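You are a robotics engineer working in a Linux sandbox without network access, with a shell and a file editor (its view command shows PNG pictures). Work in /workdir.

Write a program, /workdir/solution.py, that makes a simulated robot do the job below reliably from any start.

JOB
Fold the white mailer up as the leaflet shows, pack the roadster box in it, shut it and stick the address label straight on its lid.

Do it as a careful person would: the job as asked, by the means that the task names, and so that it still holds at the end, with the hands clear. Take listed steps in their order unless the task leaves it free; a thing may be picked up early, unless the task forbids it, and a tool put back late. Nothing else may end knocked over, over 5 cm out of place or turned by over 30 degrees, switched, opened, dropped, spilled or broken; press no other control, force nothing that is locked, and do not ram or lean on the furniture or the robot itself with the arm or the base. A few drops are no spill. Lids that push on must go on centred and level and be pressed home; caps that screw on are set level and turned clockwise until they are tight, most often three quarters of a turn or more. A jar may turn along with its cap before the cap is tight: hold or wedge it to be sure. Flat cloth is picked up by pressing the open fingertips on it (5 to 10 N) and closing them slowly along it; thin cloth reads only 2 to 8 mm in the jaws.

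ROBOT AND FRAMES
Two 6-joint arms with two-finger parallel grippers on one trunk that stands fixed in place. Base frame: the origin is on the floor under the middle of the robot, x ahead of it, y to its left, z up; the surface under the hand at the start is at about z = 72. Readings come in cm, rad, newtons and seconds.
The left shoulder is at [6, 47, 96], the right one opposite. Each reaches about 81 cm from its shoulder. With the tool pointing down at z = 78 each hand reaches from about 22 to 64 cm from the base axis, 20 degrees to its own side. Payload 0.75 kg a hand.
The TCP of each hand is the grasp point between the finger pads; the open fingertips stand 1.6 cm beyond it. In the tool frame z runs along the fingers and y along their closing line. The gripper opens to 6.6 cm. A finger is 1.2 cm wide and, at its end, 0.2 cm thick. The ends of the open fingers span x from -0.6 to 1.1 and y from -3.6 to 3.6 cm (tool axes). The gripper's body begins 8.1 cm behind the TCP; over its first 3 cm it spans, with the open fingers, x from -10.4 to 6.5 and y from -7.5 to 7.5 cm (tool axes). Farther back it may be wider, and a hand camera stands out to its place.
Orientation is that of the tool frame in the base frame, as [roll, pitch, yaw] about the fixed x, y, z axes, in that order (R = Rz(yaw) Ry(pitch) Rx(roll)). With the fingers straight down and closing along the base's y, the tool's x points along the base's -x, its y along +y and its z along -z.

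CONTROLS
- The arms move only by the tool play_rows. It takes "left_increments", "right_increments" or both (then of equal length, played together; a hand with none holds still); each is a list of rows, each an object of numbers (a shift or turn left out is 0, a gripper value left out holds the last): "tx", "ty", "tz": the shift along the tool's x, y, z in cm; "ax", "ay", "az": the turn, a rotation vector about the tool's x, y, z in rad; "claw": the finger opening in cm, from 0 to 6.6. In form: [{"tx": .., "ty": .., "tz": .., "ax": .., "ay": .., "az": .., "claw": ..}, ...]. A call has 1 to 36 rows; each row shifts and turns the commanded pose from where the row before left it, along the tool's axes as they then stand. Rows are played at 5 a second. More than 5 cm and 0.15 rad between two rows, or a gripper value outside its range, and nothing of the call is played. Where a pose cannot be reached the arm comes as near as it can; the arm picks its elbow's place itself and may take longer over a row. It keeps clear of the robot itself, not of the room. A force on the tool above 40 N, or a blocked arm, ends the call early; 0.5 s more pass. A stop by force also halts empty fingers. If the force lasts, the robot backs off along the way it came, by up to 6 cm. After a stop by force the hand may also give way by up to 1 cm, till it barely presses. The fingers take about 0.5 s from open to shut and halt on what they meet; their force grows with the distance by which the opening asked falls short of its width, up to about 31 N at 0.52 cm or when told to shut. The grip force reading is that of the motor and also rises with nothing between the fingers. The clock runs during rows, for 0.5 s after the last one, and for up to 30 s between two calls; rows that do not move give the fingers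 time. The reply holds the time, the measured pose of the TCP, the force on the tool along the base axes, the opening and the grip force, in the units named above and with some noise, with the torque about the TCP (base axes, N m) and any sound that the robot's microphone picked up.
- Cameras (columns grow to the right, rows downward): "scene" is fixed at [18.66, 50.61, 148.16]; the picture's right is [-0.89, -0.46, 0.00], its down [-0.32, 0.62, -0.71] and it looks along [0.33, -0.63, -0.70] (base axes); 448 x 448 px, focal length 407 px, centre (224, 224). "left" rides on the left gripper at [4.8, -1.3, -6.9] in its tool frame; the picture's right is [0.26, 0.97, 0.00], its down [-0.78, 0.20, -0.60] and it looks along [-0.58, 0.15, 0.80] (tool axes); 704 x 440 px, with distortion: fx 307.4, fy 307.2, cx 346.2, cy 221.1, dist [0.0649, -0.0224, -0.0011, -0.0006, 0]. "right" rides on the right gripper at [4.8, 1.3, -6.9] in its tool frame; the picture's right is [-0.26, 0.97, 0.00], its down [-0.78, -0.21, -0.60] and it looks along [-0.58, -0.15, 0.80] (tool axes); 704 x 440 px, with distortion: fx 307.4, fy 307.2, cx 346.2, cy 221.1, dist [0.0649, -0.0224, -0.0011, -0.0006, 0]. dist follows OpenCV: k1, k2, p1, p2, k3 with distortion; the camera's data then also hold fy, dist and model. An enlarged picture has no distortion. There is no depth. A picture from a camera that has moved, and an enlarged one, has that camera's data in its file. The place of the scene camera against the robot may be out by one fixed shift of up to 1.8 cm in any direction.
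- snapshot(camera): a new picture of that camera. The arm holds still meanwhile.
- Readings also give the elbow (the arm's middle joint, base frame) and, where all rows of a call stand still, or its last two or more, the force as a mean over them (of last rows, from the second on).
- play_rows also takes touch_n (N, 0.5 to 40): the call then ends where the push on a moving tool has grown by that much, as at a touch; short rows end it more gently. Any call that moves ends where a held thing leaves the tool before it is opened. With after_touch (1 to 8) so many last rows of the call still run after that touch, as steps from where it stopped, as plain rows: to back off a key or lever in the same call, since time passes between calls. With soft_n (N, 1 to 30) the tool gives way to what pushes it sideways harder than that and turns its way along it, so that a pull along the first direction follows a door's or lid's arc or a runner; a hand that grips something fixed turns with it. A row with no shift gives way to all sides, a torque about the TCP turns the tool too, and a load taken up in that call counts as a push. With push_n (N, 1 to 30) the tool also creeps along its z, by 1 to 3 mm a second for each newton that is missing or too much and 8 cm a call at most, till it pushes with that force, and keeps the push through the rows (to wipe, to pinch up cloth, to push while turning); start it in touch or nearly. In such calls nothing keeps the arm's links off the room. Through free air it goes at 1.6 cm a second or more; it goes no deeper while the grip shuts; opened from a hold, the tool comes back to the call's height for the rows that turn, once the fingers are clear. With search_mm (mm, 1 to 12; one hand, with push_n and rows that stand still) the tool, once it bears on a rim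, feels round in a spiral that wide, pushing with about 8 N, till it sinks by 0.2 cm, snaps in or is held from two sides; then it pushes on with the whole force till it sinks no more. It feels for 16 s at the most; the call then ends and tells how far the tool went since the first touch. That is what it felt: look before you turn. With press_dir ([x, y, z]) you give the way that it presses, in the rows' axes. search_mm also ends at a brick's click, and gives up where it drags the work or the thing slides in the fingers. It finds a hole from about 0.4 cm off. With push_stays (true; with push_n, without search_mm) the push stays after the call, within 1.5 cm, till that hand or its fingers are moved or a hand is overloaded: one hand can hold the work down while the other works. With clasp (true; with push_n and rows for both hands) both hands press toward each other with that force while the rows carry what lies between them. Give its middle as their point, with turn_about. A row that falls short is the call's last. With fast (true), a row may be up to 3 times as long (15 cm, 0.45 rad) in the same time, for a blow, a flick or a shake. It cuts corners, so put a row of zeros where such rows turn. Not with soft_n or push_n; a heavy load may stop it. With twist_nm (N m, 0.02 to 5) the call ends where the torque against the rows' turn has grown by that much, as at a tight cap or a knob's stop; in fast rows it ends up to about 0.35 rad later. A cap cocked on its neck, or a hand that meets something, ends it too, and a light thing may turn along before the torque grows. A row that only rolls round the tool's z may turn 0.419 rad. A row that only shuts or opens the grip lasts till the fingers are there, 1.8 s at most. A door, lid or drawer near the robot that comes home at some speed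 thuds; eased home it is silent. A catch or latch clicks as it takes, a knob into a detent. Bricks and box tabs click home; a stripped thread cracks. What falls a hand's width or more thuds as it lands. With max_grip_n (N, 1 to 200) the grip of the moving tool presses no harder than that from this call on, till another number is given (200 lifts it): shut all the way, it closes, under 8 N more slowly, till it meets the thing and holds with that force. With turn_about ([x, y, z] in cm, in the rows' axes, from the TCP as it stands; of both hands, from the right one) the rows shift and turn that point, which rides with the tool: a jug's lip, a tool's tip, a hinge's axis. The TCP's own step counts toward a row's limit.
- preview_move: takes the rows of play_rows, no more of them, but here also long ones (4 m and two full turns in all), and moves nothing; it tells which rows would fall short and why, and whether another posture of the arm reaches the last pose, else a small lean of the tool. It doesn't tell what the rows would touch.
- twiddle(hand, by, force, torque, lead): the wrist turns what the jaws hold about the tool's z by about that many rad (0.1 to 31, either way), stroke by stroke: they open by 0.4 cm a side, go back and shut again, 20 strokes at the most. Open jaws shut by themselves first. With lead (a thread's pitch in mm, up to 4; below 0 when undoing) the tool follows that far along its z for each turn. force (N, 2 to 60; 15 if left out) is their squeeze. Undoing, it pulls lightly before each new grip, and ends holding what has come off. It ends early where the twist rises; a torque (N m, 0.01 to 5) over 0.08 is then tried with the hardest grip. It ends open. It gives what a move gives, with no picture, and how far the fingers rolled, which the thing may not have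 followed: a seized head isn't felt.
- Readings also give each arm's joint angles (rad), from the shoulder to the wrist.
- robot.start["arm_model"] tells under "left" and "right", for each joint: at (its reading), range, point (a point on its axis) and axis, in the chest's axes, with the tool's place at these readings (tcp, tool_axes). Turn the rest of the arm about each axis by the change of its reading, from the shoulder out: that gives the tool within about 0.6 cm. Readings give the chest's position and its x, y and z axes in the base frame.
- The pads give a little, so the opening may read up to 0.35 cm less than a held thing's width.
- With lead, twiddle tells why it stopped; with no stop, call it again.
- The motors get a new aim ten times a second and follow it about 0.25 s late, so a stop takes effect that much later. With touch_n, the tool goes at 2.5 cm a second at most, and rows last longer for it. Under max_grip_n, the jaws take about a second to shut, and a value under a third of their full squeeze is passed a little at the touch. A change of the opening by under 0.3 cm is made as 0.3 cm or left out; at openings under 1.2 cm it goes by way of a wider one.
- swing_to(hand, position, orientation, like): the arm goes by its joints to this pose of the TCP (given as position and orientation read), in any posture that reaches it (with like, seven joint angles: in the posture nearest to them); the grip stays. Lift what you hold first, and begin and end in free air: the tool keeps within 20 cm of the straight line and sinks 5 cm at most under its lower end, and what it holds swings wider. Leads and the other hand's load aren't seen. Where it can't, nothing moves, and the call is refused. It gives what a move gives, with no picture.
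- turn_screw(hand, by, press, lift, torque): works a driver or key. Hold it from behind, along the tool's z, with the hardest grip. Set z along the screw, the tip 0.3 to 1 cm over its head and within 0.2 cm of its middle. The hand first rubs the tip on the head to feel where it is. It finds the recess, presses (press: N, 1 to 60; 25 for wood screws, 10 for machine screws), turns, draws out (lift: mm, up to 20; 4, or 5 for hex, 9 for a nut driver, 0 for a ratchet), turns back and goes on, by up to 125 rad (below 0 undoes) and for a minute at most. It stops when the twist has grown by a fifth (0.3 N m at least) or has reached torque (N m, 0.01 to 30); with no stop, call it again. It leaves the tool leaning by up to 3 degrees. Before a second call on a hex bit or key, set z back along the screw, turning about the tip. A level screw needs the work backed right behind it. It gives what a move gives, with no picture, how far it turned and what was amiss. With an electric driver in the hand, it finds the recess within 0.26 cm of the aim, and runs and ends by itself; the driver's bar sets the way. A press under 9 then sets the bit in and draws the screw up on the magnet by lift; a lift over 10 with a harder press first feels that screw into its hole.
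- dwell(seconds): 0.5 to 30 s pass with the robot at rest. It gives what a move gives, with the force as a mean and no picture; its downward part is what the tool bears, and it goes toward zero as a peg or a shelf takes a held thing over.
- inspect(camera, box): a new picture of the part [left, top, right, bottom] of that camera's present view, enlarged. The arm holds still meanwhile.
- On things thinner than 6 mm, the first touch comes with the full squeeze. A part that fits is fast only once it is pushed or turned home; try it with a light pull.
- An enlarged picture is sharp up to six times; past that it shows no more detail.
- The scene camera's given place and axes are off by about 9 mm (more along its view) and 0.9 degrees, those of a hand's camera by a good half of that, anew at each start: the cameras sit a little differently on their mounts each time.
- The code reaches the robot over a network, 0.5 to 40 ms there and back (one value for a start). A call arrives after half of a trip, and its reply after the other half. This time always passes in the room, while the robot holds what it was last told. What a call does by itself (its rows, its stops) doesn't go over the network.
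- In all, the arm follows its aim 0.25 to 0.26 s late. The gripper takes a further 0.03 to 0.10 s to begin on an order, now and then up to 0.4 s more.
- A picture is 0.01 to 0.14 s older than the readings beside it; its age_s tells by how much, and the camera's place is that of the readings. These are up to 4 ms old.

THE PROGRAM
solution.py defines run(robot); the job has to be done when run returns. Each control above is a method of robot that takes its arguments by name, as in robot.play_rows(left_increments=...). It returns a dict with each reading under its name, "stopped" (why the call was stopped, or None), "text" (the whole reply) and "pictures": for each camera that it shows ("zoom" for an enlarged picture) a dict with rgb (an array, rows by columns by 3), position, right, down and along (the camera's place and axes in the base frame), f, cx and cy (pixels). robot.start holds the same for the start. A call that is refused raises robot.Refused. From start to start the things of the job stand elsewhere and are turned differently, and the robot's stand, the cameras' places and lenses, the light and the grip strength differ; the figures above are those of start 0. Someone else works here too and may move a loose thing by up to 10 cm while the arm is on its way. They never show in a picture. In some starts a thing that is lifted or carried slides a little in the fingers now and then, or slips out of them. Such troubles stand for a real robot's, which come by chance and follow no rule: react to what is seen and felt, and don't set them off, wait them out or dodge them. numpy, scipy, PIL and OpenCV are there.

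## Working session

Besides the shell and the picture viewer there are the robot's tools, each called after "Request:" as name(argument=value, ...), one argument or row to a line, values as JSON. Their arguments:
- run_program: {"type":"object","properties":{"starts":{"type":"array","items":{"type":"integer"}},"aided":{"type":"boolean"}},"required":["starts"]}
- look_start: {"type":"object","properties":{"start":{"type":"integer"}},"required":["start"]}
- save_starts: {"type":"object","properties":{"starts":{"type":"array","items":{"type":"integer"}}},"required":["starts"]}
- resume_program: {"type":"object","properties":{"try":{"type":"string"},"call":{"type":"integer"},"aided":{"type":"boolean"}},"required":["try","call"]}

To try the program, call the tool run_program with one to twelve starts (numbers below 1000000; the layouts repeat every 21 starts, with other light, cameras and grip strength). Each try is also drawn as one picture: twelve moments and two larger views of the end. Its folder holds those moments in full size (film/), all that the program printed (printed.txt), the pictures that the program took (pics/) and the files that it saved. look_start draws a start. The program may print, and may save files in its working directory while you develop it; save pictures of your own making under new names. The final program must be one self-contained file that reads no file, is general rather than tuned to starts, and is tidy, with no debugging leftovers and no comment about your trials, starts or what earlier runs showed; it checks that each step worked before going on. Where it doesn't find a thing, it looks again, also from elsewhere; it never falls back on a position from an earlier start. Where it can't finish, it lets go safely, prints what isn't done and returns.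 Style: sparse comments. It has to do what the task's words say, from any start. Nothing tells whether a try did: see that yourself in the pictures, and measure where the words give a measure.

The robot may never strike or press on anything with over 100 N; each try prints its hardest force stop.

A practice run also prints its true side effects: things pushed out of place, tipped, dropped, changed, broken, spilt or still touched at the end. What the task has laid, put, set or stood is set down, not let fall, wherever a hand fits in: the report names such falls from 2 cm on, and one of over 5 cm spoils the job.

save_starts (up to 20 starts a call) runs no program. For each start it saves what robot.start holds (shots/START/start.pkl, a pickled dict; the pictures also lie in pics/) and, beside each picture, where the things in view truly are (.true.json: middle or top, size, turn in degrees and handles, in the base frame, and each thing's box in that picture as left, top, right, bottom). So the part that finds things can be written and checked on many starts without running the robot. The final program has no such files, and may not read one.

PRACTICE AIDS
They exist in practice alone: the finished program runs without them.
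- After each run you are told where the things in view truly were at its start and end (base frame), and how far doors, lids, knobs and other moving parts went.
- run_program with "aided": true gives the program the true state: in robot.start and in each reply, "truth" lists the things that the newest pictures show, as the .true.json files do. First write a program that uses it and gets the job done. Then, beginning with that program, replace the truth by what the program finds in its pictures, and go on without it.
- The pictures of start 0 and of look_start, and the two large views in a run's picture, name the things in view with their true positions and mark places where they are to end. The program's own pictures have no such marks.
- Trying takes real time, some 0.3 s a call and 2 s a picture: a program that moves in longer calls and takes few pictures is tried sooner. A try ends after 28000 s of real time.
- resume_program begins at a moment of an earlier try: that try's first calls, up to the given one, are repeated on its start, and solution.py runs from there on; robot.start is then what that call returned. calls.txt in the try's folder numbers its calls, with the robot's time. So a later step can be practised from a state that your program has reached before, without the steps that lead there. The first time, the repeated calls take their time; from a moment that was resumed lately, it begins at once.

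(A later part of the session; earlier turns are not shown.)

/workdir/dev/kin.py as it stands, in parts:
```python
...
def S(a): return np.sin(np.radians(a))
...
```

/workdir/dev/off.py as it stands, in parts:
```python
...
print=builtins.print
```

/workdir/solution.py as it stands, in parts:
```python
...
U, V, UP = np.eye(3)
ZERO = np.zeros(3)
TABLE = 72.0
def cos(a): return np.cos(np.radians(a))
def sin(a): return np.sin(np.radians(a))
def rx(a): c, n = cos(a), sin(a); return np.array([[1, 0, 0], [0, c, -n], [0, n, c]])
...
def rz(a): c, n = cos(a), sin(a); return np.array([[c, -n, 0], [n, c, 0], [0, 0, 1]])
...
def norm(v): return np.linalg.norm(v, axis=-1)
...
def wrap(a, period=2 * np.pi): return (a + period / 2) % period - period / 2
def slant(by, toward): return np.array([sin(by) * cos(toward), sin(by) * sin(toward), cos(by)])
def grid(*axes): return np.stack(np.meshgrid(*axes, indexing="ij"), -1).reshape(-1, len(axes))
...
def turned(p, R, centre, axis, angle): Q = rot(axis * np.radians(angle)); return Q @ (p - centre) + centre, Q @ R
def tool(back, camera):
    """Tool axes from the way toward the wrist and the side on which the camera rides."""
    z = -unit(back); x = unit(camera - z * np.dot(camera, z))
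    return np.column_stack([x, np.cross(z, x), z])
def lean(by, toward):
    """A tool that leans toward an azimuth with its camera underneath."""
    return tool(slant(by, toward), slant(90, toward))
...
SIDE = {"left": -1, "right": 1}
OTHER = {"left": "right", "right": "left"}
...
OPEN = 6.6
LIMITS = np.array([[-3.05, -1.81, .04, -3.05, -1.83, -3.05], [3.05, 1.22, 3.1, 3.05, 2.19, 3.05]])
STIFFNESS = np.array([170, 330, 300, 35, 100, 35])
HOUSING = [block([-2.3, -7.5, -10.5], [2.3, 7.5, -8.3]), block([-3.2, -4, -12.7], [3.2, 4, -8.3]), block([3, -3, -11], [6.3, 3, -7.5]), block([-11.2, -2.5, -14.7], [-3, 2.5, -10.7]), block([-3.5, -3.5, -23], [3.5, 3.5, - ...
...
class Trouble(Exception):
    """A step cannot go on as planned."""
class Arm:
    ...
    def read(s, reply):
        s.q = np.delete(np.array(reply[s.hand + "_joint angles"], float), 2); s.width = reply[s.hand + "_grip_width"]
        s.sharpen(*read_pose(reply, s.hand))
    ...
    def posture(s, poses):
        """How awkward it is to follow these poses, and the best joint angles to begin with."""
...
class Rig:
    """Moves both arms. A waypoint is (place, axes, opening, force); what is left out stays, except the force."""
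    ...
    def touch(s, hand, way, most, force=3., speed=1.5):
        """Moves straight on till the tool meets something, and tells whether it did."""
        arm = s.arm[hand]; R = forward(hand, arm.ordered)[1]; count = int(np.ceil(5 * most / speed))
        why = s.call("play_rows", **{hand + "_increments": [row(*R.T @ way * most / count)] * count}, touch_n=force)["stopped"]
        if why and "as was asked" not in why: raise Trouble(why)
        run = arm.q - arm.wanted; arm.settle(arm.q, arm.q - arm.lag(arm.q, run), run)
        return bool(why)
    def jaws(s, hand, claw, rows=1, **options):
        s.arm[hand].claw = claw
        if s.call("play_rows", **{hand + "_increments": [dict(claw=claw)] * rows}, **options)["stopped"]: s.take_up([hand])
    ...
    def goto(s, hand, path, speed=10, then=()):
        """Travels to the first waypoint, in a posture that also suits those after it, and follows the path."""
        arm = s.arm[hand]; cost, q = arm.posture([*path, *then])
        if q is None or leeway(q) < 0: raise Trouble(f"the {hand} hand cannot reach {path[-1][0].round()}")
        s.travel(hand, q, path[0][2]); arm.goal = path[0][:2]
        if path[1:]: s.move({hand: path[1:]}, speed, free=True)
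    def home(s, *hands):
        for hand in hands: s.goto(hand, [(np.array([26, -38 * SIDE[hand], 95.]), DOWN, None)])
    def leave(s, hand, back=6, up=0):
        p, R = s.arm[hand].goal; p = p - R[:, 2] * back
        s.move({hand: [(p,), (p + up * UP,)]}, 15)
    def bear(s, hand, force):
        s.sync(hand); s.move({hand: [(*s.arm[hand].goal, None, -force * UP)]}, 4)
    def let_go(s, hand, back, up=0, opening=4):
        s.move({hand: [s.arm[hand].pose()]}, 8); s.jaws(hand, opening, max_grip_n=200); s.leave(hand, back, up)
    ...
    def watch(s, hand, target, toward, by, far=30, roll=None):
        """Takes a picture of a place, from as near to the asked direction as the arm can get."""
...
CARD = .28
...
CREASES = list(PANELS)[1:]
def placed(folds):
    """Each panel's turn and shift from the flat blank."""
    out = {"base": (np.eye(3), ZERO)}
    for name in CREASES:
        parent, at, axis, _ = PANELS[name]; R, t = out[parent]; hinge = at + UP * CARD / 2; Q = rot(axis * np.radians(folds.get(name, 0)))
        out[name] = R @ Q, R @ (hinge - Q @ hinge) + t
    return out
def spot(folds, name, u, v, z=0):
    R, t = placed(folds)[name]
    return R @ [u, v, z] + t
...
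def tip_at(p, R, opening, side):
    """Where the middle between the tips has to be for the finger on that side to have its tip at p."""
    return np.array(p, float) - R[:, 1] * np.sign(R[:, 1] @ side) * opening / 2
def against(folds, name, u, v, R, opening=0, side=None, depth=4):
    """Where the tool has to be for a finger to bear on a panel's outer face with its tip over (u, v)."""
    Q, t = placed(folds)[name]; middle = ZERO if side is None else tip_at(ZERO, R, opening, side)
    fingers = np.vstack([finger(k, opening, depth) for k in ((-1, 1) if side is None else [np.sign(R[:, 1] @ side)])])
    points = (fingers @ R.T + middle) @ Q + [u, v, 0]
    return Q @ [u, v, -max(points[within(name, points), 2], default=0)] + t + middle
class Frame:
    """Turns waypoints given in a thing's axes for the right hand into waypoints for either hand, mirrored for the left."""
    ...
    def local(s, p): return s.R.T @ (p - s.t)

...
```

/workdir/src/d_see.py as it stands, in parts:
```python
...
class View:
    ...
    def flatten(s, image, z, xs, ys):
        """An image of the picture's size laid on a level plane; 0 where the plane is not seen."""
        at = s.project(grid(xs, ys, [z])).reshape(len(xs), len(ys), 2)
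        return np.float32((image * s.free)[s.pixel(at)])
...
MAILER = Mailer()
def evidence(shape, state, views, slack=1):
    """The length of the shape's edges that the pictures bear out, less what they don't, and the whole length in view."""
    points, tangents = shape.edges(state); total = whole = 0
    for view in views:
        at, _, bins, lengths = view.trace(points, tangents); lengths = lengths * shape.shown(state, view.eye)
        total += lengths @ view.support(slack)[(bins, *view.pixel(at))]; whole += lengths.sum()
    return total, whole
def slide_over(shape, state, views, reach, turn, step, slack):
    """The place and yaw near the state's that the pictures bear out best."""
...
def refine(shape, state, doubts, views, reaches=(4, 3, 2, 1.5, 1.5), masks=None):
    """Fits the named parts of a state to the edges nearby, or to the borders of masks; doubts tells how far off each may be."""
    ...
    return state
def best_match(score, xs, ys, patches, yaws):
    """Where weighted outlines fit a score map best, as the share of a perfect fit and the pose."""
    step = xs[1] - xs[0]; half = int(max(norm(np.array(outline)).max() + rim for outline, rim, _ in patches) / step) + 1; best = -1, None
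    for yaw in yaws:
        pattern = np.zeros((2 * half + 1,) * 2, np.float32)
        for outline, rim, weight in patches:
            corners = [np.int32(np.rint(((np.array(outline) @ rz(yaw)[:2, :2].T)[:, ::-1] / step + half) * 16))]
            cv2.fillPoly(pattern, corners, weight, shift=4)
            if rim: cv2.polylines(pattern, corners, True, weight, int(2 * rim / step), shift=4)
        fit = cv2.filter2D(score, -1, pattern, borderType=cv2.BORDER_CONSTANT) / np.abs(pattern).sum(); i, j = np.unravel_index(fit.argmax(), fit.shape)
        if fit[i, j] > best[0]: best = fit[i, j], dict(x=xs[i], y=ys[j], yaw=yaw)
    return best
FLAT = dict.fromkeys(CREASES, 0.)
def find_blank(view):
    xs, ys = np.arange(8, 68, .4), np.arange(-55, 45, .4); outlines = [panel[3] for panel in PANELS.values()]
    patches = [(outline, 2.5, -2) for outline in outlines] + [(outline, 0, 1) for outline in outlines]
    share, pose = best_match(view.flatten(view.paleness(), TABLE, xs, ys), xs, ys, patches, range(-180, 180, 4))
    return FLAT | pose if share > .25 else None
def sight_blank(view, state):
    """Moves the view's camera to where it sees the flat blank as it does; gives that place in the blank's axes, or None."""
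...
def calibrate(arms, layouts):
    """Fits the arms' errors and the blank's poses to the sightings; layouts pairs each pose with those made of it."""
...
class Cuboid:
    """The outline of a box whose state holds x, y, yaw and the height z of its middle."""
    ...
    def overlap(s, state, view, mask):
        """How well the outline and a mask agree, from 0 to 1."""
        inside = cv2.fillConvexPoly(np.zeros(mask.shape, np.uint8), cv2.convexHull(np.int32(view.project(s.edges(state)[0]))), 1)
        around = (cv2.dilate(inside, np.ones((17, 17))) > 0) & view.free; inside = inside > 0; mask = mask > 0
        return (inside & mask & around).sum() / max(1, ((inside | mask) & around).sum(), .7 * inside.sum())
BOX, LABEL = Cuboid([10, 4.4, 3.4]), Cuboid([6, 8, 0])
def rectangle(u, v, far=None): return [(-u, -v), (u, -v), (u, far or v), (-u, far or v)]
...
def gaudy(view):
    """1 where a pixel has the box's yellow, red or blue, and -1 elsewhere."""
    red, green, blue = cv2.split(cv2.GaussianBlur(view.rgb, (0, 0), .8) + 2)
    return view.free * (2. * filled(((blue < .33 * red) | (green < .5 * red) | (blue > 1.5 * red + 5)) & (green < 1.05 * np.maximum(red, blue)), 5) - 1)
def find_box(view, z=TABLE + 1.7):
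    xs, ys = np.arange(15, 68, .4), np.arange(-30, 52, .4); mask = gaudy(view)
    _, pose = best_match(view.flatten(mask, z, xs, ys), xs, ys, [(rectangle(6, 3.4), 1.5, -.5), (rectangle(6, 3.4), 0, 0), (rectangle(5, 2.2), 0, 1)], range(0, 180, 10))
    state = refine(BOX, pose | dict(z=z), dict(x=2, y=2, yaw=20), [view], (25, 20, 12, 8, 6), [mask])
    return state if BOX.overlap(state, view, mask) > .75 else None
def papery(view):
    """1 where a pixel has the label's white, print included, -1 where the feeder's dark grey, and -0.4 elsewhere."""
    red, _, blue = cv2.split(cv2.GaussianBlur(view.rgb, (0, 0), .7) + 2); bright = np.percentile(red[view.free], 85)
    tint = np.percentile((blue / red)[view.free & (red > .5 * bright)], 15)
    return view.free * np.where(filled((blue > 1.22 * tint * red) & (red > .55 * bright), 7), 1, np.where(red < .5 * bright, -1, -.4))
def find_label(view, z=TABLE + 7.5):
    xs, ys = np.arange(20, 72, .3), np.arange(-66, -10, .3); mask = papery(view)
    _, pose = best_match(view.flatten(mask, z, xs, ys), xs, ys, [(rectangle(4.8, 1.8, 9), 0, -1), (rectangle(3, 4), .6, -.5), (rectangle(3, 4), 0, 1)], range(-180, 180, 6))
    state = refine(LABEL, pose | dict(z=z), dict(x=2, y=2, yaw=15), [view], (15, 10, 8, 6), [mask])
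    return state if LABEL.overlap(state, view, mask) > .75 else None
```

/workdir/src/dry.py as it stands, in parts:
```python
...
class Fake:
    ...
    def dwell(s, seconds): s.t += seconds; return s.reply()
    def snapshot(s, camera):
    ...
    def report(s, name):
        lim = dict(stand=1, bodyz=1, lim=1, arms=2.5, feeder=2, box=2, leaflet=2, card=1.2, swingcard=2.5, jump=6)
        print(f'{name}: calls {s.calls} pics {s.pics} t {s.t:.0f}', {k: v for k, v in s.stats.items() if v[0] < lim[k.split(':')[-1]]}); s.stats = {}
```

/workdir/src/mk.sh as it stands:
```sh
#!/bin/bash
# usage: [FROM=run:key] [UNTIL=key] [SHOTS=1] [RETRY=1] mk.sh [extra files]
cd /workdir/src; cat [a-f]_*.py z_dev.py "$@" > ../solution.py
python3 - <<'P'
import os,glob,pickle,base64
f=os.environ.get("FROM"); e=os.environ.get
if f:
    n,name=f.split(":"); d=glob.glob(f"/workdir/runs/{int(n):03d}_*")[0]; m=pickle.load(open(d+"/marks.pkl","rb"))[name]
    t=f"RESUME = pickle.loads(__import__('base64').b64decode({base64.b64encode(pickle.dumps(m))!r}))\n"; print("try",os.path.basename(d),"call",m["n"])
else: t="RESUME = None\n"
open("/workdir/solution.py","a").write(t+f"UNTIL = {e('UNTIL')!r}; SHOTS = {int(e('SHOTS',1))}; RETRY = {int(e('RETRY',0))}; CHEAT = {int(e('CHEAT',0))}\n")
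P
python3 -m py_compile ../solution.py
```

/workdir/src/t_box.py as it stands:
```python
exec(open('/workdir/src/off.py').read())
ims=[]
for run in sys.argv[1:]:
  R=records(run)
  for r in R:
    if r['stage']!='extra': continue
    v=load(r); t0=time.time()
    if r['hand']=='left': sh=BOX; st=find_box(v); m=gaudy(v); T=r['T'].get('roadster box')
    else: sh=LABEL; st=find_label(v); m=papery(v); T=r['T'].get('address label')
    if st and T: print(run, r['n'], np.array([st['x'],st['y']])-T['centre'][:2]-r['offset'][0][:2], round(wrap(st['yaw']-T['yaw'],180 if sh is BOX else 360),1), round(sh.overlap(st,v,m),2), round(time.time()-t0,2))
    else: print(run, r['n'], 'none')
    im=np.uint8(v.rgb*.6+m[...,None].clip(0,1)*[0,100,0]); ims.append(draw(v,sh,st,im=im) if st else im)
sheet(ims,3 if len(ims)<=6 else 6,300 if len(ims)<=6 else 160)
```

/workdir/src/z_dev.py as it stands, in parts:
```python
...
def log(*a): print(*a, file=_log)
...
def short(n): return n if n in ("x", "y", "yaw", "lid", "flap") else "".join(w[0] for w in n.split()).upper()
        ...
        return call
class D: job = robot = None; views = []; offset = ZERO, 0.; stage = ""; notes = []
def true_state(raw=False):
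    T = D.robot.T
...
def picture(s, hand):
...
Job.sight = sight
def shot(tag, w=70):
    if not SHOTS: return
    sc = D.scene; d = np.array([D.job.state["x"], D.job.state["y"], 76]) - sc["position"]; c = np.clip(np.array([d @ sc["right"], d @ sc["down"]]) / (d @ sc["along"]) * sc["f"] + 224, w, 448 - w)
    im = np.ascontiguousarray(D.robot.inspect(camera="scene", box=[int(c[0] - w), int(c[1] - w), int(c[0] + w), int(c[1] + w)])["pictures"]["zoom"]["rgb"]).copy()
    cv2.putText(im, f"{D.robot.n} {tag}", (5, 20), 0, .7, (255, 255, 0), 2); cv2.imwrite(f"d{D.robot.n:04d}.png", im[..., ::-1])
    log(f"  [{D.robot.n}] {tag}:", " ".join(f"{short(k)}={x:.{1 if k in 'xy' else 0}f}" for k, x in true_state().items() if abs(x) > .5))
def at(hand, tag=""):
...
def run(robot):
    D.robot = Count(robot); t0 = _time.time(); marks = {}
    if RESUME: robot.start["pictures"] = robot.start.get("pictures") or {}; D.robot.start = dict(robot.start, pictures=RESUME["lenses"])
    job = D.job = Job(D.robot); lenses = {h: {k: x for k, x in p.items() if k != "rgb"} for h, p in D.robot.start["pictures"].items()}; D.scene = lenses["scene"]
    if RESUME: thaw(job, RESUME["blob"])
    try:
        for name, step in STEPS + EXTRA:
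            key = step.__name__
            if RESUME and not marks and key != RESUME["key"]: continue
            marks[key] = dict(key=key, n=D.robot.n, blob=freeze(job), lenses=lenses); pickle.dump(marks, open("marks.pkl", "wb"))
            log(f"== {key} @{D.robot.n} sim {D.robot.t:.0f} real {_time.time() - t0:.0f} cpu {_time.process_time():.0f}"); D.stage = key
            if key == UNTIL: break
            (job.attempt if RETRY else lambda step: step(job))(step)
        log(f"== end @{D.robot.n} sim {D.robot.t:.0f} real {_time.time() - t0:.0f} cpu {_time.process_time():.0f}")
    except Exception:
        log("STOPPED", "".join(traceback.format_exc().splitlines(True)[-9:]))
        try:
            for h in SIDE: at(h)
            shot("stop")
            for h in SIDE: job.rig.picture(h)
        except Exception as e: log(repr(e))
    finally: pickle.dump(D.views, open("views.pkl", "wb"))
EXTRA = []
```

View /workdir/v/a.png

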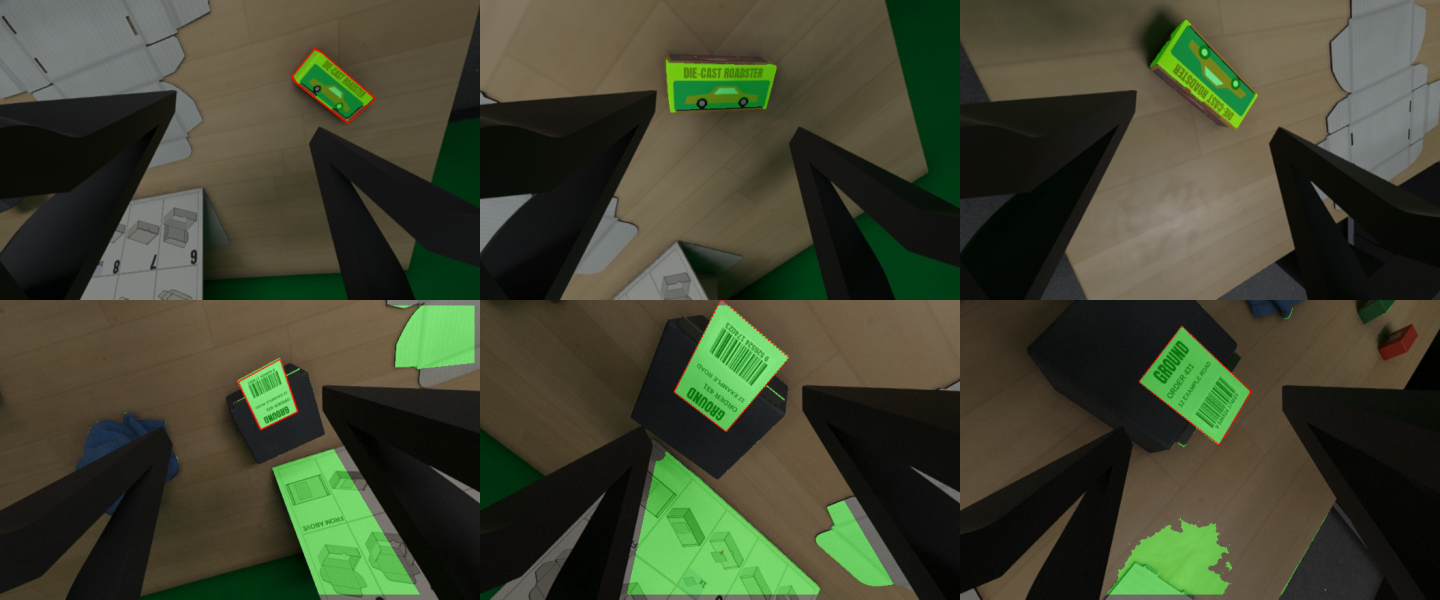

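```bash
cd /workdir/src; python3 - <<'E'
t=open('d_see.py').read()
a=t.index('def find_box'); b=t.index('def papery')
t=t[:a]+'''def find_box(view, floor=TABLE):
    """The box's sides show their colours in some lights only, so its top alone is tried too."""
    xs, ys = np.arange(15, 68, .4), np.arange(-30, 52, .4); mask = gaudy(view); fits = []
    _, pose = best_match(view.flatten(mask, floor + 3.4, xs, ys), xs, ys, [(rectangle(6, 3.4), 1.5, -.5), (rectangle(6, 3.4), 0, 0), (rectangle(5, 2.2), 0, 1)], range(0, 180, 10))
    for shape in (BOX, BOX_TOP):
        state = refine(shape, pose | dict(z=floor + 3.4 - shape.half[2]), dict(x=2, y=2, yaw=20), [view], (25, 20, 12, 8, 6), [mask])
        fits.append((shape.overlap(state, view, mask), state))
    share, state = max(fits, key=lambda fit: fit[0])
    return state if share > .7 else None
'''+t[b:]
t=t.replace('BOX, LABEL = Cuboid([10, 4.4, 3.4]), Cuboid([6, 8, 0])','BOX, BOX_TOP, LABEL = Cuboid([10, 4.4, 3.4]), Cuboid([10, 4.4, 0]), Cuboid([6, 8, 0])')
t=t.replace('''def best_match(''','''def scan(state, name, span, views):
    """The angle of one crease that the pictures bear out best."""
    angles = state[name] + np.arange(-span, span + .1, 3)
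    return state | {name: max(angles, key=lambda a: evidence(MAILER, state | {name: a}, views, 2)[0] - .1 * abs(a - state[name]))}
def fit_mailer(state, views, doubts, reach):
    """The state that the pictures show, and the share of its edges that they bear out."""
    if reach > 4: state = slide_over(MAILER, state, views, reach, 40, 1, 7)
    if reach: state = slide_over(MAILER, state, views, min(reach, 2.4), 3 * min(reach, 2.4), .3, 2)
    for name, doubt in doubts.items():
        if doubt > 4: state = scan(state, name, 2 * doubt, views)
    state = refine(MAILER, state, dict(x=.5, y=.5, yaw=2) | dict.fromkeys(CREASES, 2) | {name: 5 for name in doubts}, views)
    total, whole = evidence(MAILER, state, views)
    return state, total / max(whole, 300)
def best_match(''')
open('d_see.py','w').write(t)
E
python3 t_box.py 101_start8 | head -3
cat > e_job.py <<'E'

"#The job"
BENCH = dict(x=34.5, y=-1.5, yaw=-90)
SHELF = dict(x=52, y=33, yaw=0)
LEVEL = ("x", "y", "yaw")
def low(R):
    """How far the lowest corner of a fingertip lies under its middle."""
    return .6 * abs(R[2, 0])
def apart(a, b): return np.hypot(a["x"] - b["x"], a["y"] - b["y"]) + abs(wrap(a["yaw"] - b["yaw"], 180)) / 10
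def side_wall(outer, top, inner): return {"right outer": outer, "right top": top, "right inner": inner}
def curled(outer, rest):
    top = min(.7 * rest, 60 + rest / 6)
    return side_wall(outer, top, rest - top)
class Hands:
    """What is known of the mailer, and the looks and holds that the steps share."""
    def __init__(s, robot):
        s.rig = Rig(robot); s.arm = s.rig.arm; s.state = FLAT | BENCH; s.layouts = []
    def frame(s, hand, pose=()): return Frame(s.state | dict(pose), hand)
    def move(s, hand, path, speed=5, **options): s.rig.move({hand: path}, speed, **options)
    def both(s, hand, pairs, speed=5, **options): s.rig.move(dict(zip((hand, OTHER[hand]), zip(*pairs))), speed, **options)
    def fit(s, views, doubts, reach):
        state, share = fit_mailer(s.state, views, doubts, reach)
        if share > .2: s.state = state
        return share > .2
    def look(s, hand, target, sights, doubts, reach=2.4):
        """Measures the mailer anew; doubts tells by how much the named creases may be off."""
        views = []
        for more in (sights, [(40, 25), (-50, 30)]):
            views += [s.rig.watch(hand, s.frame(hand)(np.array(target))[0], s.state["yaw"] + 90 + SIDE[hand] * (toward - 90), by, 27) for toward, by in more]
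            if s.fit(views, doubts, reach) or s.fit(views, doubts, 12): return
        raise Trouble("the mailer is not seen as it should be")
    def pinch(s, hand, at):
        """Shuts the fingers gently on card."""
        s.arm[hand].claw = 0; at = (*at[:2], 0)
        s.move(hand, [at], 2, wait=3, max_grip_n=9); s.move(hand, [at], wait=2, max_grip_n=200)
        if not .08 < s.arm[hand].width < 1.3: raise Trouble("the fingers missed the card")
    def reach_down(s, hand, u, v, R, opening, top=CARD):
        m = s.frame(hand); p = np.array([u, v, top + low(R)]); s.rig.goto(hand, [m(p + 7 * UP, R, opening), m(p + UP, R)])
        return p
    def hold_base(s, hand, v, by, opening):
        R = lean(by, 0); m = s.frame(hand); p = s.reach_down(hand, 0, v, R, opening)
        s.move(hand, [m(p, R), m(p, R, None, -10 * UP)], 4)
    def lift_off(s, hand):
        p, R = s.arm[hand].pose(); s.move(hand, [(p + 3 * UP, R), (p + 11 * UP, R)], 15)
    def drag(s, spread, top, *poses):
        """Slides the mailer with a fingertip of each hand pressed on it."""
        grips = {}
        for hand in SIDE:
            R = lean(30, -100 * SIDE[hand]); grips[hand] = np.array([spread, 0, top + low(R)]); p = s.frame(hand)(grips[hand])[0]
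            s.rig.goto(hand, [(p + 7 * UP, R, 0), (p + UP, R)])
        def legs(hand):
            here = s.frame(hand)(grips[hand])[0]; path = [(here,), (here, None, None, -10 * UP)]
            for pose in poses:
                there = s.frame(hand, pose)(grips[hand])[0]; force = 4 * (there - here) / max(1, norm(there - here)) - 10 * UP
                path += [(here + .1 * (there - here), None, None, force), (there, None, None, force)]; here = there
            return path + [(here,), (here + 9 * UP,)]
        s.rig.move({hand: legs(hand) for hand in SIDE}, 6); s.state.update(poses[-1])
class Survey(Hands):
    """Finds the blank, calibrates the arms on it and clears a place to work."""
    def sight(s, hand, toward, by, far, roll):
        """Looks at the flat blank, which tells where the camera truly is."""
        view = s.rig.watch(hand, s.frame(hand)(4 * V)[0], -SIDE[hand] * toward, by, far, roll); place = view.eye, view.axes
        sighting = sight_blank(view, s.state) if len(s.layouts) > 1 else None
        if not sighting:
            view.eye, view.axes = place; rough = find_blank(view); sighting = rough and sight_blank(view, rough)
        if sighting:
            R = place[1] @ sighting[3].T; x, y, _ = place[0] - R @ sighting[2]
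            s.state.update(x=x, y=y, yaw=np.degrees(np.arctan2(R[1, 0], R[0, 0]))); s.layouts[-1][1].append(sighting)
        return bool(sighting)
    def gauge(s, sights, enough):
        """Calibrates both arms on the blank where it now lies."""
        s.layouts.append((s.state, []))
        for hand in SIDE:
            count = 0
            for where in sights:
                if count < enough: count += s.sight(hand, *where)
            s.rig.home(hand)
            if count < 2: raise Trouble("the blank is not seen")
        calibrate(list(s.arm.values()), s.layouts); s.state = dict(s.state)
    def survey(s):
        s.rig.home(*SIDE); s.gauge([(110, 15, 36, None), (165, 22, 32, 1.5), (60, 25, 32, -1.5), (90, 30, 40, None), (130, 30, 30, 0)], 3)
    def see_box(s, near):
        """Looks for the box round a place, then wider, and measures it from above."""
        for x, y, far in ((near["x"], near["y"], 32), (45, 25, 40), (45, 5, 40), (35, 35, 35), (42, -10, 40)):
            box = find_box(s.rig.watch("left", np.array([x, y, TABLE]), 120, 12, far))
            if box: return box
        raise Trouble("the roadster box is not seen")
    def grip_on(s, box): return np.array([box["x"], box["y"], TABLE + 1.8]), tool(UP, slant(90, 180 + wrap(box["yaw"] - 30, 180) + 30))
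    def take_box(s, box):
        """Picks the box up, with a last look from just above it."""
        for _ in range(4):
            p, R = s.grip_on(box); s.rig.goto("left", [(p + 9 * UP, R, OPEN)], then=[(p, R)])
            box, was = find_box(s.rig.picture("left")), box
            if box and apart(box, was) < 2: break
            box = box or s.see_box(was)
        else: raise Trouble("the roadster box is not where it was seen")
        p, R = s.grip_on(box)[0], rz(wrap(box["yaw"] - was["yaw"], 180)) @ R
        s.move("left", [(p + 4 * UP, R), (p, R)], 8, free=True); s.move("left", [(p, R, 0)], 3, wait=3, max_grip_n=200)
        if not 3.8 < s.arm["left"].width < 4.7: raise Trouble("the roadster box is not held")
        return p, R
    def clear_box(s):
        box = s.see_box(dict(x=50, y=19)); s.box = box
        if box["y"] - 5.5 > SHELF["y"] - 3: return s.rig.home("left")
        p, R = s.take_box(box); q, Q = s.grip_on(SHELF)
        s.move("left", [(p + 1.5 * UP, R), (q + 1.5 * UP, Q), (q + .1 * UP, Q), (q, Q, None, -3 * UP)], 8, carry=True)
        s.box = SHELF; s.rig.let_go("left", 9, 0, OPEN); s.rig.home("left")
    def lay_out(s):
        s.drag(7, CARD, dict(x=min(s.state["x"], BENCH["x"]), y=(s.state["y"] + BENCH["y"]) / 2), BENCH); s.rig.home(*SIDE)
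        s.gauge([(90, 20, 24, 0), (150, 35, 24, 2), (30, 35, 24, -2), (100, 50, 24, 1), (60, 50, 24, -1), (180, 15, 26, -2.5), (130, 55, 26, -1)], 7)
class Walls(Survey):
    """Raises the front and back walls. The left hand works and the right one holds."""
    def pry_ear(s, end):
        """Presses a fingertip against the ear's cut edge and lifts the ear by friction."""
        m = s.frame("left"); arm = s.arm["left"]; R = tool(slant(8, 0), -V); p = tip_at([13.67, 6.9 * end, .9], R, 5.5, U)
        s.rig.goto("left", [m(p + 4 * UP, R, 5.5), m(p, R)])
        if not s.rig.touch("left", -UP, 2): raise Trouble("the table was not felt")
        p = m.local(arm.goal[0]); s.rig.bear("right", 25); s.rig.jaws("left", 4.3, 2)
        s.move("left", [m(p, None, None, -6 * U - 2 * UP)], 3)
        s.move("left", [m(p + 4.67 * (slant(90 - a, 0) - U), None, None, UP - 6 * U) for a in (13, 26, 40)])
        p = m.local(arm.goal[0]); arm.claw = OPEN
        s.move("left", [m(p + U + UP), m(p + 3 * U + 3 * UP)], max_grip_n=200)
    def lever_wall(s, end, top, seconds):
        """Slides a finger under the raised ear and on under the wall, and levers the wall up."""
        m = s.frame("left"); R = tool(slant(57, 0), -V)
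        def at(u, v, z, force=ZERO): return m(tip_at([u, end * v, z], R, OPEN, -UP), R, OPEN, force)
        def arc(a, force=0, u=7.3):
            r = np.interp(a, [10, 35], [3.5, 3.9])
            return at(u, 5.86 + r * cos(a) + .14 * sin(a), .14 + r * sin(a) - .14 * cos(a), force * slant(a, -90 * end))
        s.rig.goto("left", [at(16, 8.4, 4), at(14.3, 8.5, .8)], 8)
        s.move("left", [at(13.3, 8.6, .55), at(11, 9.3, .5)], 4, free=True)
        s.move("left", [at(9, 9.3, .5), arc(11, 4, 8.5), arc(16, 6, 7.8), arc(22, 7, 7)] + [arc(a, 7) for a in np.linspace(35, top, top // 16)], 4)
        if seconds: s.rig.dwell(seconds)
        s.move("left", [arc(a) for a in np.linspace(top, top / 2 - 8, 5)[1:]], 6); s.rig.leave("left", 7, 5)
    def front_wall(s):
        s.hold_base("right", 2.7, 35, 3.8); s.pry_ear(-1); s.lever_wall(-1, 150, 8); s.state["front"] = 85
        s.lift_off("right"); s.rig.home("right")
        s.look("left", (2, 0, 1), [(-30, 35), (25, 25)], {"front": 25, "left front ear": 15})
        if s.state["front"] < 75: raise Trouble("the front wall does not stand")
    def back_wall(s):
        s.hold_base("right", 1.3, 30, OPEN); s.pry_ear(1); s.lever_wall(1, 64, 0)
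        m = s.frame("left"); R = tool([.35, -.25, 1], -U); normal = slant(28, -90); p = np.array([12.3, 6.3, .55])
        s.rig.goto("left", [m(p + 6 * normal, R, 0)])
        s.move("left", [m(p + 2.5 * normal), m(p), m(p, None, None, -4 * UP)], wait=5)
        s.move("left", [m(p + 4 * normal), m(p + 4 * normal + [4, 0, 4])], 15)
        def at(back, lid, drift=0, off=-.14, opening=0, u=6.5, force=0, raised=0):
            along, normal = rx(lid).T[1:]; R = tool(cos(30) * (cos(raised) * U + sin(raised) * normal) + sin(30) * along, -along)
            p = [u, 5.26 - drift, .14] + 4.81 * rx(back)[:, 1] + 5.7 * along - (off + .14) * normal
            return m(tip_at(p, R, opening, -normal), R, opening, force * normal - np.interp(back, [90, 110], [0, 9]) * UP)
        under = [at(15, 15, 0, 1.6, OPEN, 13.5, 0, 33), at(15, 15, 0, 1.6, OPEN, 10, 0, 33), at(20, 20, 0, .5, OPEN, 7.5, 0, 28), at(35, 35, 0, 0, OPEN, 6.5, 1, 14), at(50, 50, 0, 0, OPEN, 6.5, 2), at(60, 60, 0, 0, 2.5, 6.5, 2)]
        over = [at(75, 75, .4), at(90, 90, 1.1), at(105, 105, 2), at(115, 115, 2.8), at(125, 123, 3.3), at(135, 128, 3.4), at(141, 125, 3.4)]
        s.rig.goto("left", under[:1], then=under + over); s.move("left", under[1:], 7); s.pinch("left", at(62, 62))
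        s.lift_off("right"); s.rig.home("right")
        s.move("left", over, 6); s.rig.dwell(25)
        s.move("left", [at(138, 100, 3.4), at(135, 85, 3.4), at(105, 70, 2.5), at(82, 68, 2)], 8); s.rig.let_go("left", 8, 3)
        s.state.update(back=77, lid=-16, x=s.state["x"] - 2); s.rig.height = 21
        s.look("left", (2, 3, 3), [(-30, 40), (10, 30)], dict(back=12, lid=10, front=6))
        if s.state["back"] < 62: raise Trouble("the back wall does not stand")
        s.rig.home("left")
class Sides(Walls):
    """Folds the ears in and rolls the side walls over them."""
    def hold_back(s, hand, pose):
        """Takes the back wall by one end, sets it upright and slides the mailer to a pose."""
        def at(m, a, opening, out=0):
            along = rx(a)[:, 1]; R = tool(sin(60) * U + cos(60) * along, -along)
            return m([7.2, 5.26, .14] + 3 * along - out * R[:, 2], R, opening)
        m = s.frame(hand); a = s.state["back"]
        s.rig.goto(hand, [at(m, a, 4, 9), at(m, a, 4)], 8); s.pinch(hand, at(m, a, 0))
        s.state.update(pose, back=91); s.move(hand, [at(m, 91, 0), at(s.frame(hand), 91, 0)]); s.rig.bear(hand, 15)
    def hold_side(s, hand, pose):
        """Takes a finished side wall and slides the mailer to a pose."""
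        R = tool(slant(35, -90), -V); p = np.array([8.49, 0, 2.2]); m = s.frame(hand)
        s.rig.goto(hand, [m(p - 7 * R[:, 2], R, 4), m(p, R)], 8); s.pinch(hand, m(p, R))
        s.state.update(pose); s.move(hand, [s.frame(hand)(p, R)]); s.rig.bear(hand, 15)
    def fold_ear(s, hand, wall, seconds):
        m = s.frame(hand); end = 1 if wall == "back" else -1; name = f"right {wall} ear"
        def at(e, r=3.3, out=0):
            R = lean(52, np.interp(e, [0, 130], [12, -15] if end > 0 else [3, 0]))
            return m(against({wall: max(86, s.state[wall]), name: e}, name, 8.5 + r, 6.96 * end, R) - out * R[:, 2], R, 0)
        path = [at(e) for e in (10, 35, 60, 80, 100, 120, 132, 143)]
        s.rig.goto(hand, [at(-15, 3.8, 5), at(-15, 3.5)], then=path); s.move(hand, path, 6); s.rig.dwell(seconds)
        s.move(hand, [at(125), at(100), at(65), at(62, 3.3, 5)], 8); s.state[f"{hand} {wall} ear"] = 82
    def sweep(s, hand):
        """Tips the mailer to get a finger under the side flap, and bends the flap up."""
        m = s.frame(hand); R = lean(50, 0); held = s.arm[OTHER[hand]].pose()
        def at(outer, rest, r=3): return m(against(curled(outer, rest), "right inner", 14.31 + r, 0, R), R, 0)
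        tipped = turned(*held, m(-8.83 * U)[0], m.R @ -V, 6.5 * SIDE[hand])
        path = [at(18, 28, 3.2), at(30, 40, 3.2), at(50, 40), at(75, 36), at(88, 40), at(90, 60), at(90, 85)]
        s.rig.goto(hand, [m([23, 0, 4], R, 0)], then=path)
        s.both(hand, [(m([21, 0, 1.3]), tipped), (m([18, 0, 1.3]), tipped), (at(9, 14, 3.2), held), (at(9, 14, 3.2), (*held, None, -20 * UP))])
        s.move(hand, path, 6); s.move(hand, [at(80, 55), at(55, 45), at(35, 35)], 12); s.rig.leave(hand, 4)
        s.state.update({f"{hand} outer": 47, f"{hand} top": 34, f"{hand} inner": 2})
    def roll(s, hand):
        """Rolls the side flap over the ears between the fingers, squeezes it together and presses its tabs home."""
        m = s.frame(hand); held = s.arm[OTHER[hand]].pose(); R = tool([0, -.12, 1], V); v = -.6
        def at(outer, top, inner, r, opening, by=0):
            Q = tool([sin(by), -.12, cos(by)], V)
            return m(against(side_wall(outer, top, inner), "right inner", 14.31 + r, v, Q, opening, -U, 1.5), Q, opening)
        def seat(out, down, z, opening): return m([8.06 + opening / 2, v, z], R, opening, out * U - down * UP), (*held, None, m.R @ (-out * U - 15 * UP))
        over = [at(60, 35, 15, 3.4, 6.2, 10), at(84, 42, 18, 3.7, 6.2, 8), at(90, 50, 22, 3.8, 6.2, 6), at(91, 66, 29, 3.9, 6.2, 3), at(91, 84, 32, 3.9, 5.8, 2), at(91, 94, 41, 3.8, 4.6, 1), at(91, 95, 55, 3.7, 3.2)]
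        s.rig.goto(hand, [at(25, 28, 12, 3.4, 6.2, 10)], then=over); s.move(hand, over)
        s.move(hand, [m([8.95 - w / 2, v, z], R, w) for w, z in ((2.4, 1.6), (1.8, 1.7), (1.3, 1.8))], 2, wait=2)
        s.move(hand, [m([8.45, v, 1.8], R, 0)], 2, wait=3)
        for _ in range(3):
            if s.arm[hand].width > 1: s.move(hand, [m([8.45, v, 1.8], tool([0, tilt, 1], V)) for tilt in (-.3, 0, -.12)])
        s.both(hand, [seat(9, 3, 1.8, 1.5), seat(13, 10, 1.6, 2.2), seat(13, 14, 1.2, 2.2)], 2, wait=3)
        s.both(hand, [seat(4, 4, 1.2, 2.2)] + [(m([8.5, v, z], R, 3.5), (*held, None, -15 * UP)) for z in (1.6, 7)], 15, wait=1)
        s.rig.jaws(hand, 0); s.move(hand, [m([8.35, v, 5.3], R, 0, -5 * UP)], 8)
        s.move(hand, [m([8.35, v, 5.2], R, 0, -28 * UP)], 4, wait=6); s.move(hand, [m([8.35, v, 9], R)], 10)
        s.state.update({f"{hand} {name}": 90 for name in ("outer", "top", "inner", "front ear", "back ear")})
    def side(s, hand):
        ears = [f"{hand} {wall} ear" for wall in ("back", "front")]; sights = [(-25, 35), (15, 15)]
        s.look(hand, (7, 0, 2), sights, dict(front=6, back=3, lid=6) | dict.fromkeys(ears, 8), 1.2)
        for wall in ("back", "front"): s.fold_ear(hand, wall, 6)
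        s.look(hand, (7, 0, 2), sights, dict.fromkeys(ears, 12), 1.2)
        s.sweep(hand); s.roll(hand)
        s.look(hand, (5, 0, 2), sights, {}, 1.2)
    def left_side(s):
        s.hold_back("right", dict(x=34.5, y=4, yaw=-90)); s.side("left"); s.rig.let_go("right", 9); s.rig.home("right")
    def right_side(s):
        s.hold_side("left", dict(x=34.5, y=6, yaw=-90)); s.side("right"); s.rig.home("right")
        R, p = tool(slant(35, -90), -V), np.array([8.49, 0, 2.2]); s.state.update(x=39, y=0, yaw=-90)
        s.move("left", [s.arm["left"].pose(), s.frame("left")(p, R)]); s.rig.let_go("left", 7)
class Lid(Sides):
    """Packs the box and shuts the lid."""
    def pack(s):
        s.look("left", (0, 3, 3), [(-40, 35), (0, 20)], dict(back=4, lid=8, flap=6))
        m = s.frame("left"); p, R = s.take_box(s.see_box(s.box)); Q = tool(UP, U)
        s.move("left", [(p + 7 * UP, R), m([12, -2, 9], Q), m([0, -1.5, 9], Q), m([0, -.7, 6.5], Q)], 8, carry=True)
        s.move("left", [m([0, -.7, 2.2], Q), m([0, -.7, 2.1], Q, None, -3 * UP)], wait=1)
        s.rig.jaws("left", 5.1, 2); s.move("left", [m([0, -.9, 7], Q), m([0, -3, 12], Q)], 10)
    def on_flap(s, m, folds, by, opening=0, force=0):
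        Q, t = placed(folds)["flap"]; R = tool(cos(by) * Q @ V + sin(by) * U, -U if by > 20 else U)
        return m(Q @ [4, 22.2, .14] + t, R, opening, -force * placed(folds)["lid"][0] @ V)
    def hold_flap(s, hand, by, lid):
        """Takes the tuck flap, sets the lid upright and presses the mailer down through it."""
        m = s.frame(hand); upright = s.state | dict(lid=lid, flap=0); p = s.on_flap(m, s.state, by, 4)[0]
        then = [s.on_flap(m, upright | dict(lid=lid - .12 * a, flap=a), by) for a in ([0] if by > 20 else range(0, 101, 20))]; R = then[0][1]
        s.rig.goto(hand, [(p - 5 * R[:, 2], R, 4), (p, R)], 8, then=then); s.pinch(hand, (p, R))
        s.move(hand, [(p, R, 0, -12 * UP), s.on_flap(m, upright, by, 0, 14)], 4); s.state = upright
    def fold_wing(s, hand):
        m = s.frame(hand); holder = s.arm[OTHER[hand]]; held, push = holder.goal, holder.push
        def at(e, force=4.5, opening=5, r=3, out=0):
            R = lean(55, np.interp(e, [0, 90], [22, 8])); folds = s.state | {"right wing": e}
            own = m(against(folds, "right wing", 7.71 + r, 16.2, R, opening, -V) - out * R[:, 2], R, opening, force * placed(folds)["right wing"][0][:, 2])
            return own, (*held, None, push - own[3])
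        path = [at(10, 2), at(35), at(60), at(80), at(100), at(120, 4, 3.8), at(135, 2, 2.7)]
        s.rig.goto(hand, [at(-18, 0, 5, 3.2, 5)[0], at(-18, 0)[0]], then=[own for own, _ in path])
        s.both(hand, path, 6); s.both(hand, [at(162, 0, 1.1)], 2, wait=5)
        s.both(hand, [at(125, 0, 4), at(100, 0), at(80, 0), at(76, 0, 5, 3, 6)], 8); s.state[hand + " wing"] = 90
    def left_wing(s):
        s.look("left", (0, 6, 10), [(-10, 60), (-50, 45)], dict(back=4, lid=8, flap=6)); s.rig.home("left")
        s.hold_flap("right", 30, 6); s.fold_wing("left"); s.rig.let_go("right", 6, 0, 3); s.rig.home("right"); s.state["lid"] = -6
    def right_wing(s):
        s.look("left", (0, 6, 10), [(-10, 60), (-50, 45)], {"lid": 8, "flap": 6, "left wing": 12})
        s.hold_flap("left", 6, 0); s.fold_wing("right"); s.rig.home("right")
        m = s.frame("left")
        def at(a): return s.on_flap(m, s.state | dict(lid=-.12 * a, flap=a), 6, 0, 10)
        s.move("left", [at(a) for a in (15, 30, 45, 60, 80, 100)], 7, wait=3); s.move("left", [at(80), at(60)], 9)
        s.rig.let_go("left", 4, 3, 3); s.state.update(lid=-6, flap=51)
    def shut(s):
        s.look("left", (0, 6, 10), [(-10, 60), (-50, 45)], {"lid": 8, "flap": 10, "right wing": 12}); s.rig.home("left")
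        m = s.frame("right"); R = lean(55, 30); p = np.array([4.5, 5.65, 2.8]); arm = s.arm["left"]
        s.rig.goto("right", [m(p + [3, 4, 5], R, 0), m(p + 1.5 * V, R), m(p, R)], 8); stop = s.arm["right"].goal; m = s.frame("left")
        def axes(lid): return placed(s.state | dict(lid=lid))["lid"]
        def at(lid, flap, inward=0, down=0, wider=0, out=0):
            by = np.interp(lid, [20, 60], [10, 22]); R = tool(slant(by, -90), U); across = rx(by)[:, 1]; Q, t = axes(lid)
            tip = spot(s.state | dict(lid=lid, flap=flap), "flap", .5, 22.4); opening = min(5, (t - tip) @ Q[:, 2] / (Q[:, 2] @ across)) + wider
            push = Q @ [0, -inward, down]; shove = max(0, push[1] + .3 * push[2]) * np.array([-.35, 1, 0])
            return m(tip + across * opening / 2 - out * R[:, 2], R, opening, push + shove * U), (*stop, None, m.R @ -shove)
        lid, flap = s.state["lid"], s.state["flap"]
        path = [at(lid, flap, 0, 0, 1.5), at(lid + 6, 75, 4, 0, 1.2), at(12, 92, 8, 1, .6), at(25, 104, 8.5, 3), at(40, 112, 8.5, 3), at(52, 115, 8.5, 3)]
        s.rig.goto("left", [at(lid, flap - 12, 0, 0, 1.5, 2)[0]], then=[own for own, _ in path + [at(77, 112)]]); s.both("left", path)
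        inward = np.clip(8 + 2 * (m.local(arm.pose()[0]) - m.local(arm.goal[0])) @ axes(52)[0][:, 1], 5, 11)
        s.both("left", [at(64, 114, inward, 3), at(76, 110, inward - 1, 5, -.4)])
        p, R = arm.pose(); hinge = np.array([0, 5.26, 4.95]); rear = m.local(tip_at(p, R, arm.width, -m.R[:, 1])) - hinge; now = np.degrees(np.arctan2(-rear[1], rear[2]))
        def on(lid, by, opening, down):
            R = tool(slant(by, -90), U)
            return m(tip_at(rx(lid - now) @ rear + hinge, R, opening, V), R, opening, down * axes(lid)[0][:, 2]), stop
        s.both("left", [on(now, 12, arm.claw + .6, 5), on(now + 1, 6, 5.5, 6)], 2)
        s.both("left", [on(84, 6, 5.5, 9), on(90, 6, 5.5, 14), on(90, 6, 5.5, 22)], 3, wait=3)
        s.rig.leave("left", 4, 3); s.rig.leave("right", 6, 4); s.rig.home("right"); s.state.update(lid=91, flap=88); s.rig.height = 0
        s.look("left", (0, 0, 4), [(-50, 40), (0, 20)], dict(lid=6)); s.rig.home("left")
class Job(Lid):
    """Labels the mailer."""
    def see_label(s):
        for x, y, far in ((49, -38, 30), (42, -32, 34), (52, -46, 34), (40, -48, 34)):
            label = find_label(s.rig.watch("right", np.array([x, y, TABLE + 7.5]), 180, 15, far))
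            if label: break
        else: raise Trouble("the label is not seen")
        views = [s.rig.watch("right", np.array([label[k] for k in "xyz"]), toward, 25, 21) for toward in (-150, 110)]
        label = refine(LABEL, label, dict(x=2, y=2, z=1, yaw=10), views, (15, 10, 6, 6), [papery(view) for view in views])
        return refine(LABEL, label, dict(x=.2, y=.2, z=.2, yaw=1), views, (2, 1.5))
    def label_lid(s):
        label = s.see_label(); m = Frame(label, "right"); p = np.array([0, -3, label["z"] - TABLE]); lid = s.frame("right"); top = 4.85; options = []
        for by, camera in grid([65, 55, 45], [1, -1]):
            R, Q = (tool(slant(a, -90), camera * U) for a in (by, 45))
            path = [m(p - 5 * R[:, 2], R, 2.5), m(p, R), m(p + 9 * UP, R)]; over = [lid([2.1, -.3, top + 12], Q), lid([2.1, -2.6, top + 1.2], Q)]
            options.append((s.arm["right"].posture(path + over)[0] + (65 - by) / 20, path, over, R, Q))
        _, path, over, R, Q = min(options, key=lambda option: option[0])
        s.rig.goto("right", path[:2], 5, then=path[2:] + over); s.move("right", [m(p, R, 0)], 2, wait=3)
        s.move("right", [m(p + step, R) for step in ([0, .1, 1], [0, .5, 2.5], [0, 1, 5], [0, 0, 9])], 4)
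        def at(v, z, opening=0): return lid([2.1, v, top + z], Q, opening)
        o = s.frame("left"); P = lean(50, 15); spot_ = np.array([-2.1, 2.4, top + low(P)])
        s.rig.goto("left", [o(spot_ + [8, 0, 7], P, 0)])
        s.move("right", [at(-.3, 12), at(-.3, 8)], 12); s.move("right", [at(-.3, 6)], 6)
        s.move("right", [at(-.3, 5.4), at(-1.2, 4.2), at(-2, 2.7), at(-2.6, 1.2)], 3)
        s.move("left", [o(spot_ + [1, 0, 2]), o(spot_ + .3 * UP), o(spot_, None, None, -8 * UP)])
        s.move("right", [at(-2.6, 1.4, 1.4)], 2, wait=2); s.move("right", [at(-4, 1.4, 1.4), at(-5.5, 1.6, 1.4)], 3); s.rig.leave("right", 3, 6); s.rig.home("right")
        for u, v in ((2.1, 0), (2.1, -3), (.1, -3), (4.1, -3), (4.1, 3.2), (.1, 3.2)):
            p = np.array([-u, v, spot_[2]])
            s.move("left", [(s.arm["left"].goal[0] + 1.5 * UP,), o(p + 1.5 * UP), o(p + .2 * UP), o(p, None, None, -8 * UP)], 6, wait=1)
        s.rig.leave("left", 8, 4); s.look("left", (0, 0, 4), [(-50, 20), (0, 20)], dict(lid=6)); s.rig.home("left")
STEPS = [("find the blank", Job.survey), ("clear a place", Job.clear_box), ("lay the blank out", Job.lay_out), ("raise the front wall", Job.front_wall), ("raise the back wall", Job.back_wall),
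         ("lock the left side", Job.left_side), ("lock the right side", Job.right_side), ("pack the box", Job.pack), ("fold the left wing", Job.left_wing), ("fold the right wing", Job.right_wing),
         ("shut the lid", Job.shut), ("stick the label on", Job.label_lid)]
E
python3 - <<'E'
t=open('/workdir/src/z_dev.py').read()
t=t.replace('''def shot(tag''','''def diff(S, T): return " ".join(f"{short(k)}={T[k]:.{1 if k in 'xy' else 0}f}{S[k] - T[k]:+.{2 if k in 'xy' else 1 if k == 'yaw' else 0}f}" for k in T if k in LEVEL or abs(S[k] - T[k]) > 3)
_fit_mailer = fit_mailer
def fit_mailer(state, views, doubts, reach):
    t0 = _time.process_time(); out, share = _fit_mailer(state, views, doubts, reach); t0 = _time.process_time() - t0
    if CHEAT: D.robot.snapshot(camera="scene")
    T = true_state(); D.notes.append(dict(views=[v.index for v in views], state=dict(state), doubts=doubts, reach=reach, out=out, share=share, true=T, stage=D.stage))
    log(f"  fit {[v.index for v in views]} r{reach} share {share:.2f} {t0:.1f}s", diff(out, T) if T else " ".join(f"{short(k)}={x:.{1 if k in LEVEL else 0}f}" for k, x in out.items() if k in LEVEL or k in doubts))
    if CHEAT and T and any(abs(out[k] - T[k]) > (.4 if k in "xy" else 2 if k == "yaw" else 6) for k in T): return out | T, 1
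    return out, 1 if CHEAT else share
def watched(cls, name):
    f = getattr(cls, name)
    def g(s, *a, **k):
        out = f(s, *a, **k); shot(" ".join([name] + [str(x) for x in a[:2] if isinstance(x, (str, int))])); return out
    g.__name__ = name; setattr(cls, name, g)
for _n in "drag pry_ear lever_wall pinch hold_back hold_side fold_ear sweep roll take_box hold_flap fold_wing".split(): watched(Job, _n)
def shot(tag''')
t=t.replace('finally: pickle.dump(D.views, open("views.pkl", "wb"))','finally: pickle.dump(D.views, open("views.pkl", "wb")); pickle.dump(D.notes, open("notes.pkl", "wb"))')
t=t.replace('''for k, x in true_state().items() if abs(x) > .5))''','''for k, x in true_state().items() if abs(x - D.last.get(k, 0)) > (.15 if k in "xy" else .9))); D.last = true_state()''').replace("notes = []","notes = []; last = {}")
open('/workdir/src/z_dev.py','w').write(t)
E
cat > dry1.py <<'E'
exec(open('/workdir/src/off.py').read()); exec(open('/workdir/src/dry.py').read())
os.chdir('/tmp')
def dry(n, quiet=False):
    G={}; exec(open('/workdir/solution.py').read(),G); G['STIFFNESS']=1e6; G['SHOTS']=0; G['CHEAT']=0
    f=Fake(n); J=G['Job']; i0=J.__init__
    def init(s,r): i0(s,r); f.job=s
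    J.__init__=init
    def wrapm(name, before=None, after=None):
        g=getattr(J,name)
        def h(s,*a,**k):
            old=f.tag; f.tag=name
            if before: before(s,*a)
            out=g(s,*a,**k); f.tag=old
            if after: after(s,*a)
            return out
        h.__name__=name; setattr(J,name,h)
    for n_ in 'pry_ear lever_wall hold_back hold_side fold_ear sweep roll hold_flap fold_wing see_box see_label hold_base gauge'.split(): wrapm(n_)
    wrapm('drag', None, lambda s,*a: f.state.update(s.state))
    wrapm('look', lambda s,*a: f.state.update(s.state))
    wrapm('take_box', lambda s,*a: setattr(f,'pinch',4.2), lambda s,*a: setattr(f,'pinch',.25))
    if os.environ.get('FAST'): G['fit_mailer']=lambda state,*a: (state,1)
    def staged(step):
        def g(s):
            f.tag=step.__name__; step(s); f.report(step.__name__)
            if step.__name__=='clear_box': f.box=dict(s.box)
        g.__name__=step.__name__; return g
    G['STEPS']=[(a,staged(b)) for a,b in G['STEPS']]
    G['run'](f); t=open('log.txt').read(); print(t if not quiet else t[t.find('STOPPED'):] if 'STOPPED' in t else '')
for n in sys.argv[1:]: dry(int(n), os.environ.get('FAST'))
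E
./mk.sh; time python3 dry1.py 8
```

```text
101_start8 20 [-0.12 -0.86] -0.3 0.76 0.08
101_start8 22 [ 0.4  -0.32] -0.8 0.63 0.07
101_start8 25 [ 0.25 -0.07] -2.5 0.61 0.07
survey: calls 16 pics 6 t 28 {}
== survey @0 sim 0 real 0 cpu 1
  calibrate [0.4 0.1 0.4 0.4 0.3 0.4] off [0. 0.] yaw -85.1 0.2s
== clear_box @16 sim 28 real 5 cpu 5
STOPPED                          ~~~~^^^
  File "<string>", line 696, in clear_box
  File "/workdir/src/dry1.py", line 13, in h
    out=g(s,*a,**k); f.tag=old
  File "<string>", line 972, in g
  File "<string>", line 690, in take_box
  File "<string>", line 611, in move
  File "<string>", line 201, in move
Trouble: the left hand did not get there

     l tip [32.41 17.82  0.44] err [ 0.46 -0.64 -1.36] w 6.6
     r tip [ 35.32 -15.09  22.9 ] err [ 0.   -0.    0.01] w 6.6

real	0m6.094s
user	0m6.024s
sys	0m0.255s
```

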